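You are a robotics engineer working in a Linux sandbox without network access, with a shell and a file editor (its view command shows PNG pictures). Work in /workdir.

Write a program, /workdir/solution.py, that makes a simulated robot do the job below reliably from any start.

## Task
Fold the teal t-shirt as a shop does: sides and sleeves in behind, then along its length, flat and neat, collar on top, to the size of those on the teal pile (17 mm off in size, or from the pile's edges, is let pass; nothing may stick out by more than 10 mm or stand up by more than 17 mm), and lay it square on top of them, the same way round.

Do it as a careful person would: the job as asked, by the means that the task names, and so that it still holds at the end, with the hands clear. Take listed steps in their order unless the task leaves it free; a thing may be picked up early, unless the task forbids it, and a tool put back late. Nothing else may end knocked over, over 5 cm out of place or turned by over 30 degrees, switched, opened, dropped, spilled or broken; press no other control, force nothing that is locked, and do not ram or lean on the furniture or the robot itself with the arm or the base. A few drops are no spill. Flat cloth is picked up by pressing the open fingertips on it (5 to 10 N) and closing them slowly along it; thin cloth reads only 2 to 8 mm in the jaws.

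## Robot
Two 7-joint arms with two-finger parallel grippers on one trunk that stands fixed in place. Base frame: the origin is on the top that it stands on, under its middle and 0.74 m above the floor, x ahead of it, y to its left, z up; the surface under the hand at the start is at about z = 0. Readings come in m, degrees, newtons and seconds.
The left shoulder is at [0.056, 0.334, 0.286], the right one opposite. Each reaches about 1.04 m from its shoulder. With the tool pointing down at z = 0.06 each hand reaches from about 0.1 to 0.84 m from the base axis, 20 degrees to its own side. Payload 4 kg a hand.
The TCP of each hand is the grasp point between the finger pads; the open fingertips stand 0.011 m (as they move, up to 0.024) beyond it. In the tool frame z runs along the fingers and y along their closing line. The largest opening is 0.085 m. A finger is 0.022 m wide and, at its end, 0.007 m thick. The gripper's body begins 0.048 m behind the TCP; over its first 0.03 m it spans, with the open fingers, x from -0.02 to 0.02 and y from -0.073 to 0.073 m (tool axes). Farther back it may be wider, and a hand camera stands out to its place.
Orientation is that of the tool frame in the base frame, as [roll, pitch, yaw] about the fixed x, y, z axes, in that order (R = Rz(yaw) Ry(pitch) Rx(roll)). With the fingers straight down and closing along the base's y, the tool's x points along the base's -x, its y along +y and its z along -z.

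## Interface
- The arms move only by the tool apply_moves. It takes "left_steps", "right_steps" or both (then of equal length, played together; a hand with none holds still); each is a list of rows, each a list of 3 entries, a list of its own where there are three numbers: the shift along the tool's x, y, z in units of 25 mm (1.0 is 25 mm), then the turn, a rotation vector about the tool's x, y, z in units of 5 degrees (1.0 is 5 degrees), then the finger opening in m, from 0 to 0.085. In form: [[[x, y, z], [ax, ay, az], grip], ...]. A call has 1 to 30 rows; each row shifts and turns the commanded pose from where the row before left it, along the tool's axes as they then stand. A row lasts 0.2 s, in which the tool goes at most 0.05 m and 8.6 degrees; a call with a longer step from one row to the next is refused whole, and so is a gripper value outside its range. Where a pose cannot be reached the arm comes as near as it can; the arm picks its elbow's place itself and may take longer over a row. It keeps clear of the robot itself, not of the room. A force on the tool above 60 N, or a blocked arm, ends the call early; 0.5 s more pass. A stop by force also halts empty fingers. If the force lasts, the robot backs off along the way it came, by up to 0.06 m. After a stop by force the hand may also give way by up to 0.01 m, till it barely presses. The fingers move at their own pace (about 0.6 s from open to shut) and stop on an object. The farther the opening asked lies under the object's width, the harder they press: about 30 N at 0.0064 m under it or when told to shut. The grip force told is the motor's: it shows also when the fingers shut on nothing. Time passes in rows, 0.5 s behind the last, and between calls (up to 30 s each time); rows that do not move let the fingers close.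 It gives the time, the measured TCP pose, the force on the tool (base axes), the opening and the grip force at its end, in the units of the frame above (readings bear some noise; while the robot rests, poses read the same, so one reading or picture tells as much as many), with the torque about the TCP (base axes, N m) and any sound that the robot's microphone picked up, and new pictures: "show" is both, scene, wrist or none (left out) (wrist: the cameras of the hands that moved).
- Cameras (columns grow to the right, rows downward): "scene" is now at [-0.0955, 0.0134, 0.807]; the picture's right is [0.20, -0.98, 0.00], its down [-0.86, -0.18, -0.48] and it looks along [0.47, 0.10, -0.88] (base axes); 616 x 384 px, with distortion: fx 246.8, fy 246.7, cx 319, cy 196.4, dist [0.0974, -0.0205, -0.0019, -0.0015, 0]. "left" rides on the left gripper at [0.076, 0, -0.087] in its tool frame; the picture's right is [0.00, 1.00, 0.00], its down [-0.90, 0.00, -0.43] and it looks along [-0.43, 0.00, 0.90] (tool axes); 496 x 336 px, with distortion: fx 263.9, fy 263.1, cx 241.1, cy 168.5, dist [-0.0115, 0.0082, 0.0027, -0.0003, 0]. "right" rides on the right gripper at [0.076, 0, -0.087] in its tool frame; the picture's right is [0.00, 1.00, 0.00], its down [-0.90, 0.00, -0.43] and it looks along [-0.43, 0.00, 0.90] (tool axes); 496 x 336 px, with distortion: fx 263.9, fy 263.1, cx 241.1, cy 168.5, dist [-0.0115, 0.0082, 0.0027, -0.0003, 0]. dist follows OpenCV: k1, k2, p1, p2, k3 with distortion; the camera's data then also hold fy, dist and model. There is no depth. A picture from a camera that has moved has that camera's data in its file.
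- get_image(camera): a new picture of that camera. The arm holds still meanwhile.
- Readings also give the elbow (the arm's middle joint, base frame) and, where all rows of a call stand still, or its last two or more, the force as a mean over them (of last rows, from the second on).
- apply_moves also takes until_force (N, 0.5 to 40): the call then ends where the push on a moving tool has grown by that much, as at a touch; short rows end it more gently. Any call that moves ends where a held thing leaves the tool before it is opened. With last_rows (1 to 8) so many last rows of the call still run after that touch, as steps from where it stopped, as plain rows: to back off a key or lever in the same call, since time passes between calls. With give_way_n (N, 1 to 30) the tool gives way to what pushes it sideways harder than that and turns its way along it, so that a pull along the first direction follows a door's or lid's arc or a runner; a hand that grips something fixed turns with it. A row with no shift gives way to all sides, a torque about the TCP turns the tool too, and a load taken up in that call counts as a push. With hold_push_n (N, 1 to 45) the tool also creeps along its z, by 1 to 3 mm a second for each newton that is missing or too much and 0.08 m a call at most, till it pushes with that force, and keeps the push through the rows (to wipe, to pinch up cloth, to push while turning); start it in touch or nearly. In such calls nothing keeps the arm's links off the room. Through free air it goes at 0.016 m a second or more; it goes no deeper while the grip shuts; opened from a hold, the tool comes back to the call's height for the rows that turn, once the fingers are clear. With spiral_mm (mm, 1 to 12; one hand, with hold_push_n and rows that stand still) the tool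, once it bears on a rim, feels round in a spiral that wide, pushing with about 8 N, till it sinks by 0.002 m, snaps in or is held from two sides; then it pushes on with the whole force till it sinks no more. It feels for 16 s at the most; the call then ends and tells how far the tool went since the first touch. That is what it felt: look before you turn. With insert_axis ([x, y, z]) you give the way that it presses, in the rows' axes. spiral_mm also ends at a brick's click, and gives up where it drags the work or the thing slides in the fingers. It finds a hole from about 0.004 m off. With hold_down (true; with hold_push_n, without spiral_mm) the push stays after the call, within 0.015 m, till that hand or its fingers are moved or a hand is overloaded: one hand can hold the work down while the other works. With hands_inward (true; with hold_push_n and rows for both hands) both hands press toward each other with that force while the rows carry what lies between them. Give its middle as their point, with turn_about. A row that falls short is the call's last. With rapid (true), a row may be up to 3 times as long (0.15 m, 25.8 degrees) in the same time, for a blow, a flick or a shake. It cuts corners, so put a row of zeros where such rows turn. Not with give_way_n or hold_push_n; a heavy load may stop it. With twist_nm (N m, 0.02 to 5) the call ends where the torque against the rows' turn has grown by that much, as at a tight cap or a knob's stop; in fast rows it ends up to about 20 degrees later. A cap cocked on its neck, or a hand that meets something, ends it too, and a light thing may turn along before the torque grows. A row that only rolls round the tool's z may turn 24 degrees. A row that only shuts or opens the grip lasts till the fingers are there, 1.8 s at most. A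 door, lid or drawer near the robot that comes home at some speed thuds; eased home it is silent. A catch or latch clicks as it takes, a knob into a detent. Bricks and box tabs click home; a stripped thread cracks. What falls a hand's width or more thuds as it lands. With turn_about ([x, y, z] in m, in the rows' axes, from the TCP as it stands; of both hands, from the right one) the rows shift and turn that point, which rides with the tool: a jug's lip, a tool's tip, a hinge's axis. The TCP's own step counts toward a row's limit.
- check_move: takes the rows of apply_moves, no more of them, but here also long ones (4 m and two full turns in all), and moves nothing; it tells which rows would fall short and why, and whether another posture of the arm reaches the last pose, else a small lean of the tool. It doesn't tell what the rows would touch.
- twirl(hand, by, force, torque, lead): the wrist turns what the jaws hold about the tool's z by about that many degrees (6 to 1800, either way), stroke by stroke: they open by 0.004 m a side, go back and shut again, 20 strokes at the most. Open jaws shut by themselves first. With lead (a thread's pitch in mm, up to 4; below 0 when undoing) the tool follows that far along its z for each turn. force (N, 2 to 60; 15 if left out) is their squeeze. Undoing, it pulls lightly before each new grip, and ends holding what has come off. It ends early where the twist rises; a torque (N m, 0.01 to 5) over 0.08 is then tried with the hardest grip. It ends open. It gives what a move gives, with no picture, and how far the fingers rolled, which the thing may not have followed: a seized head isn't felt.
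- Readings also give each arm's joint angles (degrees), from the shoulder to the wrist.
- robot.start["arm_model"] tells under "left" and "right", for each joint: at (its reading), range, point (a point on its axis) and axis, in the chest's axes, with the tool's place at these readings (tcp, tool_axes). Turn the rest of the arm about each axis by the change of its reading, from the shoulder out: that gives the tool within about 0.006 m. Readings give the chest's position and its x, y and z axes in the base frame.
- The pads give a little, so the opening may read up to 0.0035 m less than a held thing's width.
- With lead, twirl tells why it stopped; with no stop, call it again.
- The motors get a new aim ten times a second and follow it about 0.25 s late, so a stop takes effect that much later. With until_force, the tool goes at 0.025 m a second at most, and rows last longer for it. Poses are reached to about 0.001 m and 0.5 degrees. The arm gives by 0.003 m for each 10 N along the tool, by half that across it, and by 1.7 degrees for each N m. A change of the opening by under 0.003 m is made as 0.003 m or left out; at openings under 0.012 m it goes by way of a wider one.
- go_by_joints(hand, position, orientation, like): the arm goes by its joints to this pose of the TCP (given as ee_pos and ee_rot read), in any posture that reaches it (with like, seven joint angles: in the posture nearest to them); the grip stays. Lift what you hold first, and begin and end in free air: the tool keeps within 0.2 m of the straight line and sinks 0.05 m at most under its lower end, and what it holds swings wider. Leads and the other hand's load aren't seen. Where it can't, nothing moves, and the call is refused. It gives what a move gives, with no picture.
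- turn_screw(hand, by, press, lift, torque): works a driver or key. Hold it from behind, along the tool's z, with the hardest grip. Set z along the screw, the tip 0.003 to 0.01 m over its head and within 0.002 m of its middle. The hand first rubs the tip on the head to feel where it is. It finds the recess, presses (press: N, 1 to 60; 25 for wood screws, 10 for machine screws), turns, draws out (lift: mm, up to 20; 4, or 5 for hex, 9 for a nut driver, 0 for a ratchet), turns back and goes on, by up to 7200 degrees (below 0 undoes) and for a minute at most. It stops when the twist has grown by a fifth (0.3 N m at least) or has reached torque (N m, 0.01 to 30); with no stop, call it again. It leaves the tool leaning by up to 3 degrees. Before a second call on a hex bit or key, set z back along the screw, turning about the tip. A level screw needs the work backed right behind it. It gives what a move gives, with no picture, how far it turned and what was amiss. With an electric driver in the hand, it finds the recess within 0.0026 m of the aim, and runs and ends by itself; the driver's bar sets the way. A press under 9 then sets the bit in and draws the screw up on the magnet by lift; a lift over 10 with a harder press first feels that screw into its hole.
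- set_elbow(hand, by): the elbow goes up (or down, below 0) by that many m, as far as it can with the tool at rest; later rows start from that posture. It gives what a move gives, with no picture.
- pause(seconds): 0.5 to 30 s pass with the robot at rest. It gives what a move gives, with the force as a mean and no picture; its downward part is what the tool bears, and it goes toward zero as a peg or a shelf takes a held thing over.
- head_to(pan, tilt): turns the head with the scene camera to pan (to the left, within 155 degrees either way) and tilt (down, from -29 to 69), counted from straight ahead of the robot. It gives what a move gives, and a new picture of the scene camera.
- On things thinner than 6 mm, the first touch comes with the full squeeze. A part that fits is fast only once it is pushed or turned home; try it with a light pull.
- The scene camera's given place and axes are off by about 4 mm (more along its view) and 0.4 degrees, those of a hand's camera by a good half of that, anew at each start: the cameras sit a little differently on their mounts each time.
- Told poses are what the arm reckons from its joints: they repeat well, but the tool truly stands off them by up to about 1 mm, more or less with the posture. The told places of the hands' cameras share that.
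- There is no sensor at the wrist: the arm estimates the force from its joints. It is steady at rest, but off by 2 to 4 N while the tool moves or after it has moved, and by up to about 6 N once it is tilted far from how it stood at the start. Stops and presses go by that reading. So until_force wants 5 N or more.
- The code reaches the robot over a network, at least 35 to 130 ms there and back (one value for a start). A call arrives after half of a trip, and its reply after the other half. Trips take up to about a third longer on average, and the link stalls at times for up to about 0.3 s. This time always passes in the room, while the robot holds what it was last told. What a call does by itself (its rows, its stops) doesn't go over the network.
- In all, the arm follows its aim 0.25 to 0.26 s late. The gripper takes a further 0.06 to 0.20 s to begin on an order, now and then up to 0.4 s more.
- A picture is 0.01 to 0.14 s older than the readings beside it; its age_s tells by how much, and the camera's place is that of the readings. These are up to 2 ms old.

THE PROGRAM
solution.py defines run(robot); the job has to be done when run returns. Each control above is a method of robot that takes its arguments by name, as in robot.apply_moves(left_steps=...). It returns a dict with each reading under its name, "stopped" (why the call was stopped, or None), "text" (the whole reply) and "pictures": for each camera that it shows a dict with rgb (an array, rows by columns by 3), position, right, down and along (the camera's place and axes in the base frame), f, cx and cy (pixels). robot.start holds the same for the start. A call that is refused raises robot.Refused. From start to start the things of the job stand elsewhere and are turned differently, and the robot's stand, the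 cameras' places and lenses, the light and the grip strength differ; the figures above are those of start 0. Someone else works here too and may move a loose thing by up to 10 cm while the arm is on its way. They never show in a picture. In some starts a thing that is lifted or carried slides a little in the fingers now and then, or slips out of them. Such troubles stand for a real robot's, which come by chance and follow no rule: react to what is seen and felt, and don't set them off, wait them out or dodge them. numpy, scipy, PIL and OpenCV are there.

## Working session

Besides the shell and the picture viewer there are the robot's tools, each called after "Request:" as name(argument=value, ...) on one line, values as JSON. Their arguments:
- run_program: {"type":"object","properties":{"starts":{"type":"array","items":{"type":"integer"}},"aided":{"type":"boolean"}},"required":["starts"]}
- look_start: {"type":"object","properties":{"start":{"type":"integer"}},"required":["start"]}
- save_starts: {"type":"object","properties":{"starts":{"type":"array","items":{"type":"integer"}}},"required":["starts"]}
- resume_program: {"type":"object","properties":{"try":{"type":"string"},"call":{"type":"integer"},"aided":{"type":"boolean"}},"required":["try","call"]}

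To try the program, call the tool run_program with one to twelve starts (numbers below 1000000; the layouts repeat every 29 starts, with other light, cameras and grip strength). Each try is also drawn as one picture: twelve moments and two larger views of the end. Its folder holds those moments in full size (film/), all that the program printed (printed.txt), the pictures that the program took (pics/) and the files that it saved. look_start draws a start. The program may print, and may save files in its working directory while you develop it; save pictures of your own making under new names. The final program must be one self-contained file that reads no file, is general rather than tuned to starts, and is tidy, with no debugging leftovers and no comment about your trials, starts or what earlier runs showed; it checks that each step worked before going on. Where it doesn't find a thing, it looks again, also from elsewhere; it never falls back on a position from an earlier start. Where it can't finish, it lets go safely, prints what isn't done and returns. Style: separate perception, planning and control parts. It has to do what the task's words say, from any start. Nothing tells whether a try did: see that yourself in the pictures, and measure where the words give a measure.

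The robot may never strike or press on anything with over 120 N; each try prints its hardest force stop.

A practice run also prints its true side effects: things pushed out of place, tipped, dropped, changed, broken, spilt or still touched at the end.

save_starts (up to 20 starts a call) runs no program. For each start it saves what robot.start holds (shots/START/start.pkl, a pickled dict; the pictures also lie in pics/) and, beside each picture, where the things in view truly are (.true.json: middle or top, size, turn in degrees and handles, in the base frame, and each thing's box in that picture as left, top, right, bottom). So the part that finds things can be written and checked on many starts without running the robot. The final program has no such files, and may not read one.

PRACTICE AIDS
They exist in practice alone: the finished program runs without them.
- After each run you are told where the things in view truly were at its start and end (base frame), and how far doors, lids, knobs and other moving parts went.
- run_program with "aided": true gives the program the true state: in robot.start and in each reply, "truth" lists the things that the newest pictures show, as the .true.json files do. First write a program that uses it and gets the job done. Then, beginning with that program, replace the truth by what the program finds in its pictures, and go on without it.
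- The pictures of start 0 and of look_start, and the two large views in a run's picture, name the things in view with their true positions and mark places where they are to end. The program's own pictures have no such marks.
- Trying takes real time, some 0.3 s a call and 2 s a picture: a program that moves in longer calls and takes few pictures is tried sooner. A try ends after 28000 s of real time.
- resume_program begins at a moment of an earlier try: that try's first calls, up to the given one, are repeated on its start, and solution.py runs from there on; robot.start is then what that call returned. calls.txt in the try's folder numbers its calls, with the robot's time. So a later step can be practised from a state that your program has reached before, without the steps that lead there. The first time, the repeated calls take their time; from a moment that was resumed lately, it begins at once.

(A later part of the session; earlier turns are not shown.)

```bash
cd /workdir && sed -n 333,675p solution.py
```

```text
    def half_width(self, side, s, span=0.02):
        """How far the cloth reaches to one side about a value of s; nan if unseen."""
        chosen = (side * self.t > 0.03) & (np.abs(self.s - s) < span)
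        return np.percentile(side * self.t[chosen], 75) if chosen.sum() > 8 else np.nan

    def width(self, s, span=0.02):
        return self.half_width(1, s, span) + self.half_width(-1, s, span)

    def middle(self):
        """Axes through the middle of the outline."""
        s = (self.collar + self.end) / 2
        left, right = (self.half_width(side, s, self.length / 3) for side in (1, -1))
        t = np.nan_to_num((left - right) / 2)
        return Frame(self.frame.point(s, t), self.frame.heading)


# --------------------------------------------------------------------------
# Planning
# --------------------------------------------------------------------------

OPEN, SHUT = 0.085, 0.0
FINGER_WIDTH, FINGER_THICKNESS = 0.022, 0.007
CAMERA_MOUNT = np.array([0.076, 0.0, -0.087])
FINGERS_DOWN = np.diag([-1.0, 1.0, -1.0])
SHORTEST_STRETCH, LONGEST_STRETCH = 0.375, 0.955      # shares of the arm's length

PINCH_OPENING = 0.06                      # wide enough to gather every layer
HOVER = 0.10

SIDE_AT_SHOULDER, SIDE_AT_HEM = 0.05, 0.02    # pinches, m from the shirt's ends
SIDE_GATHER = 0.028                       # the pinch moves inward: the body stays put
SIDE_DRAG = 0.008                         # pulls the front taut at the end
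HEM_LAG = 0.02                            # the short flap at the hem lands early, so taut
SHOULDER_SPREAD, HEM_SPREAD = 0.02, 0.028     # the folded sides open this far in the air
SIDE_ALLOWANCE = 0.005                    # cloth taken up by the bend of a side
# (inward, up) for the pinch: the sleeve hangs free, and a finished fold stays down.
FIRST_SWING = [(0.095, 0.095), (0.19, 0.19), (0.16, 0.16)]
SECOND_SWING = [(0.0675, 0.0925), (0.135, 0.185), (0.155, 0.16)]

MIDDLE_INSET = 0.047                      # pinches, m from the strip's edges
MIDDLE_ALLOWANCE = 0.003                  # cloth taken up by the bend of the fold
HANDS_APART = 45                          # degrees between two hands side by side
LAY_SHORT = 0.037                         # the cloth in the jaws unrolls this far
LAY_PITCH = 20                            # degrees that the wrists lead the fingertips

PAT_PITCH, PAT_INSET = 0.028, 0.013
TUCK_PITCH = 0.0235
TUCK_DEPTH = 0.009                        # pushed cloth springs back this far

Pose = namedtuple("Pose", "position rotation opening")
Pile = namedtuple("Pile", "frame length width top")
Drape = namedtuple("Drape", "hover touch drift carry lay withdraw put_back")


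def fingertip_length(opening):
    """How far the fingertips stand beyond the TCP; they swing forward as they shut."""
    return np.sqrt(0.057 ** 2 - (opening / 2 - 0.0053) ** 2) - 0.0328


def pointing_down(yaw):
    """Fingers down; at yaw 180 they close along y and the camera is on the far side."""
    return turn(UP, yaw) @ FINGERS_DOWN


def fingertips_at(point, rotation, opening):
    """The pose with the fingertips over a point and their lowest corner level with it."""
    corner = FINGER_WIDTH / 2 * abs(rotation[2, 0])
    return Pose(point - fingertip_length(opening) * rotation[:, 2] + corner * UP,
                rotation, opening)


def raised(pose, by):
    return pose._replace(position=pose.position + by * UP)


def rest_pose(hand, yaw=180.0):
    return Pose(np.array([0.42, SIDE_OF[hand] * 0.33, 0.26]), pointing_down(yaw), OPEN)


class Reach:
    """What an arm can reach, judged by the distance from its shoulder to its wrist."""

    def __init__(self, start, hand):
        model = start["arm_model"][hand]
        joints = np.asarray(model["point"], float)
        self.shoulder = (np.asarray(start["chest position"])
                         + joints[1] @ np.asarray(start["chest axes"]))
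        self.hand_length = np.linalg.norm(np.asarray(model["tcp"]) - joints[5])
        self.arm_length = (np.linalg.norm(joints[3] - joints[1])
                           + np.linalg.norm(joints[5] - joints[3]))

    def stretch(self, pose):
        wrist = pose.position - self.hand_length * pose.rotation[:, 2]
        return np.linalg.norm(wrist - self.shoulder) / self.arm_length

    def leaned(self, point, rotation, opening, axis=None):
        """The fingertips at a point, the hand leaned just enough to keep it in reach."""
        toward = np.cross(-rotation[:, 2], self.shoulder - point)
        axis = toward if axis is None else axis * np.sign(axis @ toward)
        if self.stretch(fingertips_at(point, rotation, opening)) < SHORTEST_STRETCH:
            axis = -axis
        for degrees in range(0, 52, 2):
            pose = fingertips_at(point, turn(axis, degrees) @ rotation, opening)
            if SHORTEST_STRETCH <= self.stretch(pose) <= LONGEST_STRETCH:
                break
        return pose


def look_pose(reach, frame, far_edge, height):
    """The hand camera over a thing, with the thing's far edge near the picture's top."""
    for tilt in range(0, 32, 2):
        rotation = pointing_down(frame.heading + 180) @ turn(np.array([0, 1.0, 0]), tilt)
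        camera = frame.point(far_edge - height * np.tan(np.radians(tilt)), 0, height)
        pose = Pose(camera - rotation @ CAMERA_MOUNT, rotation, OPEN)
        if reach.stretch(pose) <= 0.87:
            break
    return pose


def side_fold_line(shape, side, width, second):
    """Where one side is to be folded, as (s, half width) at the shoulder and at the hem."""
    line = []
    for s, spread in ((shape.collar + SIDE_AT_SHOULDER, SHOULDER_SPREAD),
                      (shape.end - SIDE_AT_HEM, HEM_SPREAD)):
        half = (width - spread) / 2
        if second:
            missing = half - shape.half_width(-side, s, 0.015)
            half += np.clip(np.nan_to_num(missing), -0.016, 0.016)
        line.append((s, half + SIDE_ALLOWANCE))
    return line


def plan_side_fold(reach, point, frame, side, second, lag):
    """One hand's part in draping a side of the shirt underneath."""
    outward = side * frame.across
    grip = reach.leaned(point, pointing_down(frame.heading + 180), PINCH_OPENING,
                        axis=frame.across).rotation

    def at(out, up, opening=SHUT):
        return reach.leaned(point + (out - SIDE_GATHER) * outward + up * UP, grip, opening)

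    swing = SECOND_SWING if second else FIRST_SWING
    inward, up = swing[-1]
    return Drape(hover=[at(SIDE_GATHER, HOVER, OPEN)],
                 touch=[at(SIDE_GATHER, HOVER / 2, PINCH_OPENING),
                        fingertips_at(point + 0.004 * UP, grip, PINCH_OPENING)],
                 drift=-SIDE_GATHER * outward,
                 carry=[at(-a, b) for a, b in swing[:-1]],
                 lay=[at(-inward, up), at(-inward / 2 - lag, up / 2 + 0.006), at(0, 0.012),
                      at(SIDE_DRAG, 0.012)],
                 withdraw=[at(0.05, 0.018, 0.025), at(0.05, 0.18, 0.025)],
                 put_back=[at(SIDE_GATHER, 0.012)])


def overhang(shape, side, line):
    """How far the cloth reaches beyond the line that a side was to be folded on."""
    places = np.linspace(shape.collar + 0.04, shape.end - 0.02, 12)
    beyond = [shape.half_width(side, s) - np.interp(s, *np.transpose(line)) for s in places]
    return np.nanmax(beyond + [0.0])


def side_by_side(frame, side, lean, pitch=0.0):
    """Fingers that close along the shirt, the wrist leaned out to its own side."""
    return (turn(frame.across, pitch) @ turn(frame.along, -side * lean)
            @ pointing_down(frame.heading + 90))


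def share_leans(reaches, shape, pile):
    """The arm far from the pile leans as much as it can; this helps it reach over there."""
    point = shape.frame.point(shape.collar + pile.length, 0.035, 0.02)
    for lean in range(HANDS_APART, 0, -3):
        pose = fingertips_at(point, side_by_side(shape.frame, 1, lean), SHUT)
        if reaches["left"].stretch(pose) >= SHORTEST_STRETCH:
            break
    return {"left": lean, "right": HANDS_APART - lean}


def plan_length_fold(reach, shape, pile, side, lean, ridge):
    """One hand's part in lifting the strip by its middle and draping it onto the pile.

    Ridge is the length of cloth that a failed pinch has left gathered about the fold;
    it ends up in the jaws, and unrolls on the pile.
    """
    fold = shape.collar + pile.length + MIDDLE_ALLOWANCE - ridge / 2
    left, right = (shape.half_width(k, fold, 0.03) for k in (1, -1))
    offset = side * ((left + right) / 2 - MIDDLE_INSET)
    point = shape.frame.point(fold, (left - right) / 2 + offset)
    hang = max(shape.end - fold, fold - shape.collar)
    run = hang - 0.015
    finish = pile.length / 2 - LAY_SHORT - ridge / 2

    def on_table(up, opening=SHUT):
        return fingertips_at(point + up * UP, side_by_side(shape.frame, side, lean), opening)

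    def on_pile(back, up, opening=SHUT, pitch=LAY_PITCH, aside=0.0):
        place = pile.frame.point(finish - back, offset + aside, pile.top + up)
        return reach.leaned(place, side_by_side(pile.frame, side, lean, pitch), opening)

    return Drape(hover=[on_table(HOVER, OPEN)],
                 touch=[on_table(HOVER / 2, PINCH_OPENING), on_table(0.004, PINCH_OPENING)],
                 drift=np.zeros(3),
                 carry=[on_table(hang + 0.04), on_pile(run, hang + 0.02, pitch=0, aside=0.07)],
                 lay=[on_pile(run, hang + 0.01), on_pile(run, run - 0.005),
                      on_pile(run / 2 + 0.012, run / 2 + 0.008), on_pile(0.025, 0.02),
                      on_pile(0, 0.02)],
                 withdraw=[on_pile(-0.03, 0.04, 0.03), on_pile(-0.03, 0.16, 0.03, pitch=0)],
                 put_back=[on_table(0.02)])


def plan_patting(reach, stack, pile):
    """Poses on the folded edges and the chest, left and right in turn so the pulls cancel."""
    sides = [(s, side * (stack.half_width(side, s, 0.012) - PAT_INSET))
             for s in np.arange(stack.collar + 0.06, stack.end - 0.02, PAT_PITCH)
             for side in (1, -1)]
    middle = stack.frame.coordinates(stack.middle().origin)[1]
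    end = [(stack.end - PAT_INSET, middle + side * t)
           for t in (0.06, 0.036, 0.012) for side in (1, -1)]
    chest = [(s, middle + t) for s in (0.02, -0.01, -0.04) for t in (0.045, 0.01)]
    points = [stack.frame.point(s, t) for s, t in sides + end + chest if np.isfinite(t)]
    limits = np.array([pile.length, pile.width]) / 2 - 0.012
    on_pile = np.clip(np.transpose(pile.frame.coordinates(points)), -limits, limits)
    upright = pointing_down(pile.frame.heading + 180)
    return [reach.leaned(pile.frame.point(s, t, pile.top), upright, SHUT) for s, t in on_pile]


def plan_tucks(reach, stack, pile, slack):
    """Ways for the shut fingers to push in what reaches too far beyond the pile's sides."""
    s, t = pile.frame.coordinates(stack.patch.outline)
    upright = pointing_down(pile.frame.heading + 180)
    ways = []
    for side in (1, -1):
        for place in np.arange(pile.length / 2 - 0.022, -pile.length / 2 + 0.01, -TUCK_PITCH):
            edge = np.max(side * t[np.abs(s - place) < TUCK_PITCH / 2], initial=0.0)
            if edge > pile.width / 2 + slack:
                start, end = edge + 0.02, pile.width / 2 + FINGER_THICKNESS - TUCK_DEPTH
                ways.append([reach.leaned(pile.frame.point(place, side * out, pile.top + up),
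                                          upright, SHUT)
                             for out, up in ((start, 0.06), (start, 0.003), (end, 0.003),
                                             (start, 0.003), (start, 0.06))])
    return ways


def stack_faults(stack, shirt, pile):
    """What is wrong with the shirt on the pile, in words.

    The pile shows around a shirt that is too short, so the collar is placed by the print.
    """
    s, t = pile.frame.coordinates(stack.patch.outline)
    collar = max(s.min(), pile.frame.coordinates(stack.frame.point(shirt.collar, 0))[0])
    edges = np.array([[-collar, s.max()], [-t.min(), t.max()]])
    errors = edges - np.array([[pile.length], [pile.width]]) / 2
    faults = []
    if np.abs(errors.sum(axis=1)).max() > TOLERANCE:
        faults.append("the shirt measures {:.0f} x {:.0f} mm".format(*1000 * edges.sum(axis=1)))
    if np.abs(errors).max() > TOLERANCE:
        faults.append(f"an edge lies {1000 * np.abs(errors).max():.0f} mm off the pile's")
    return faults


# --------------------------------------------------------------------------
# Control
# --------------------------------------------------------------------------

ROWS_PER_CALL, PINCH_CALLS = 30, 4
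HELD_GAP = 0.0012                         # m between the jaws with cloth in them
ELBOW_OUT = [-45, 35, -80, 95, 35, 80, -40]


def rows_between(start, poses):
    """Rows for apply_moves: each one a step in the axes of the pose before it."""
    rows = []
    for before, pose in zip([start] + poses, poses):
        shift = before.rotation.T @ (pose.position - before.position)
        twist = Rotation.from_matrix(before.rotation.T @ pose.rotation).as_rotvec(degrees=True)
        rows.append([(shift / 0.025).tolist(), (twist / 5).tolist(), float(pose.opening)])
    return rows


def closing_rows(opening, drift):
    """Rows that shut the fingers slowly. Over a whole pinch the hand moves by the drift,
    given in its own axes; it also draws back as its fingers grow longer."""
    gaps = np.array([opening] * 4 + [*np.arange(opening - 0.005, 0.011, -0.005)] + [SHUT] * 3)
    shifts = np.outer(-np.diff(gaps) / PINCH_OPENING, drift)
    shifts[:, 2] += 2.5e-5 - np.diff(fingertip_length(gaps))
    return [[(shift / 0.025).tolist(), [0.0] * 3, float(gap)]
            for shift, gap in zip(shifts, gaps[1:])]


def subdivide(starts, ways, step, degrees=8.0):
    """Cut the hands' ways into rows, so that they pass their waypoints together."""
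    paths = {hand: [] for hand in ways}
    here = dict(starts)
    for waypoints in zip(*ways.values()):
        goals = dict(zip(ways, waypoints))
        twists = {hand: Rotation.from_matrix(here[hand].rotation.T @ goal.rotation).as_rotvec()
                  for hand, goal in goals.items()}
        count = int(np.ceil(max(
            max(np.linalg.norm(goal.position - here[hand].position) / step,
                np.degrees(np.linalg.norm(twists[hand])) / degrees, 1e-3)
            for hand, goal in goals.items())))
        for hand, goal in goals.items():
            start = here[hand]
            paths[hand] += [
                Pose(start.position + share * (goal.position - start.position),
                     start.rotation @ Rotation.from_rotvec(share * twists[hand]).as_matrix(),
                     goal.opening)
                for share in np.arange(1, count + 1) / count]
        here = goals
    return paths


class Arms:
    """Moves the two hands and checks that they went where they were told."""

    def __init__(self, robot):
        self.robot = robot
        self.reading = robot.start
        self.opening = dict.fromkeys(HANDS, OPEN)
        self.reach = {hand: Reach(robot.start, hand) for hand in HANDS}

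    def pose(self, hand):
        rotation = Rotation.from_euler("xyz", self.reading[hand + "_ee_rot"], degrees=True)
        return Pose(np.array(self.reading[hand + "_ee_pos"], float), rotation.as_matrix(),
                    self.opening[hand])

    def holds(self, hand):
        return self.opening[hand] == SHUT and self.reading[hand + "_finger_gap"] > HELD_GAP

    def touched_height(self, hand):
        """Height of the soft thing that the fingertips press on, as it stands unloaded."""
        pose = self.pose(hand)
        dent = 0.001 + 0.0004 * max(self.reading[hand + "_ft_force"][2], 0.0)
        return pose.position[2] + fingertip_length(pose.opening) * pose.rotation[2, 2] + dent

    def follow(self, ways, step=0.04, carrying=False):
        """Take the hands through their waypoints; ways maps a hand to a list of poses."""
        starts = {hand: self.pose(hand) for hand in ways}
        paths = subdivide(starts, ways, step)
        rows = {hand: rows_between(starts[hand], path) for hand, path in paths.items()}
        total = len(next(iter(rows.values())))
        for first in range(0, total, ROWS_PER_CALL):
            last = min(first + ROWS_PER_CALL, total)
```

View /workdir/runs/061_start818181/film.png

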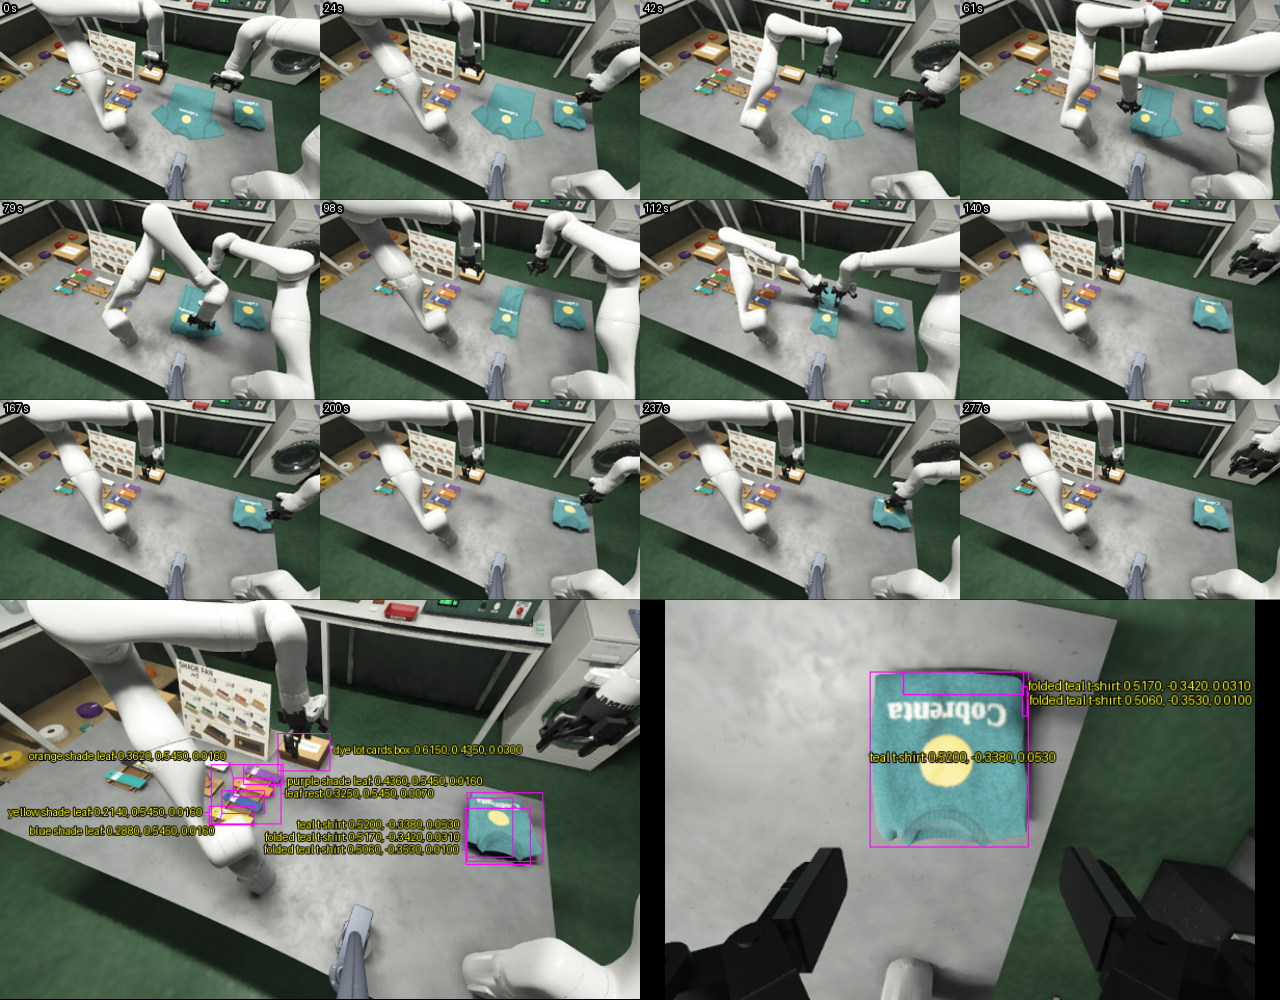

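```bash
cd /workdir && ls runs/061_start818181 runs/061_start818181/film; for r in runs/060_* runs/061_*; do echo "$r $(sed -n 1,58p $r/calls.txt | awk '{print substr($4,1,1) substr($4,2,1)}' | tr -d '\n' | md5sum | cut -c1-6)"; done; cmp solution.py dev/final_060.py && echo same; python3 -m pyflakes solution.py 2>&1 | head; grep -n "open(\|truth\|print(" solution.py
```

```text
runs/061_start818181:
calls.txt
film
film.png
pics
printed.txt
solution.py

runs/061_start818181/film:
00_0s.png
01_24s.png
02_42s.png
03_61s.png
04_79s.png
05_98s.png
06_112s.png
07_140s.png
08_167s.png
09_200s.png
10_237s.png
11_277s.png
runs/060_start12364 b118be
runs/060_start1354 b118be
runs/060_start22355 b118be
runs/060_start353 b118be
runs/060_start356 b118be
runs/060_start360 b118be
runs/060_start403357 b118be
runs/060_start5358 b118be
runs/060_start660359 b118be
runs/060_start71361 b118be
runs/060_start8362 b118be
runs/060_start990363 b118be
runs/061_start15550 b118be
runs/061_start1919 b118be
runs/061_start204866 b118be
runs/061_start2846 b118be
runs/061_start431 b118be
runs/061_start48211 b118be
runs/061_start555123 b118be
runs/061_start582 b118be
runs/061_start6073 b118be
runs/061_start767 b118be
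runs/061_start818181 b118be
runs/061_start90417 b118be
same
python3.13: No module named pyflakes
268:def find_print(views, earlier, frame):
713:    def open(self, openings):
727:        self.open({hand: max(self.opening[hand], 0.03) for hand in hands})
846:            new = find_print(views, self.shirt_view, old)
853:        new = find_print(self.hand_views(self.pile.top - EDGE_BELOW_TOP), self.pile_view, old)
881:        self.arms.open({hand: way[0].opening for hand, way in ways.items()})
996:            print(f"Not done ({failure}):", ", ".join(name for name, _ in steps[index:]))
998:    print("The shirt lies folded on the pile.")
```

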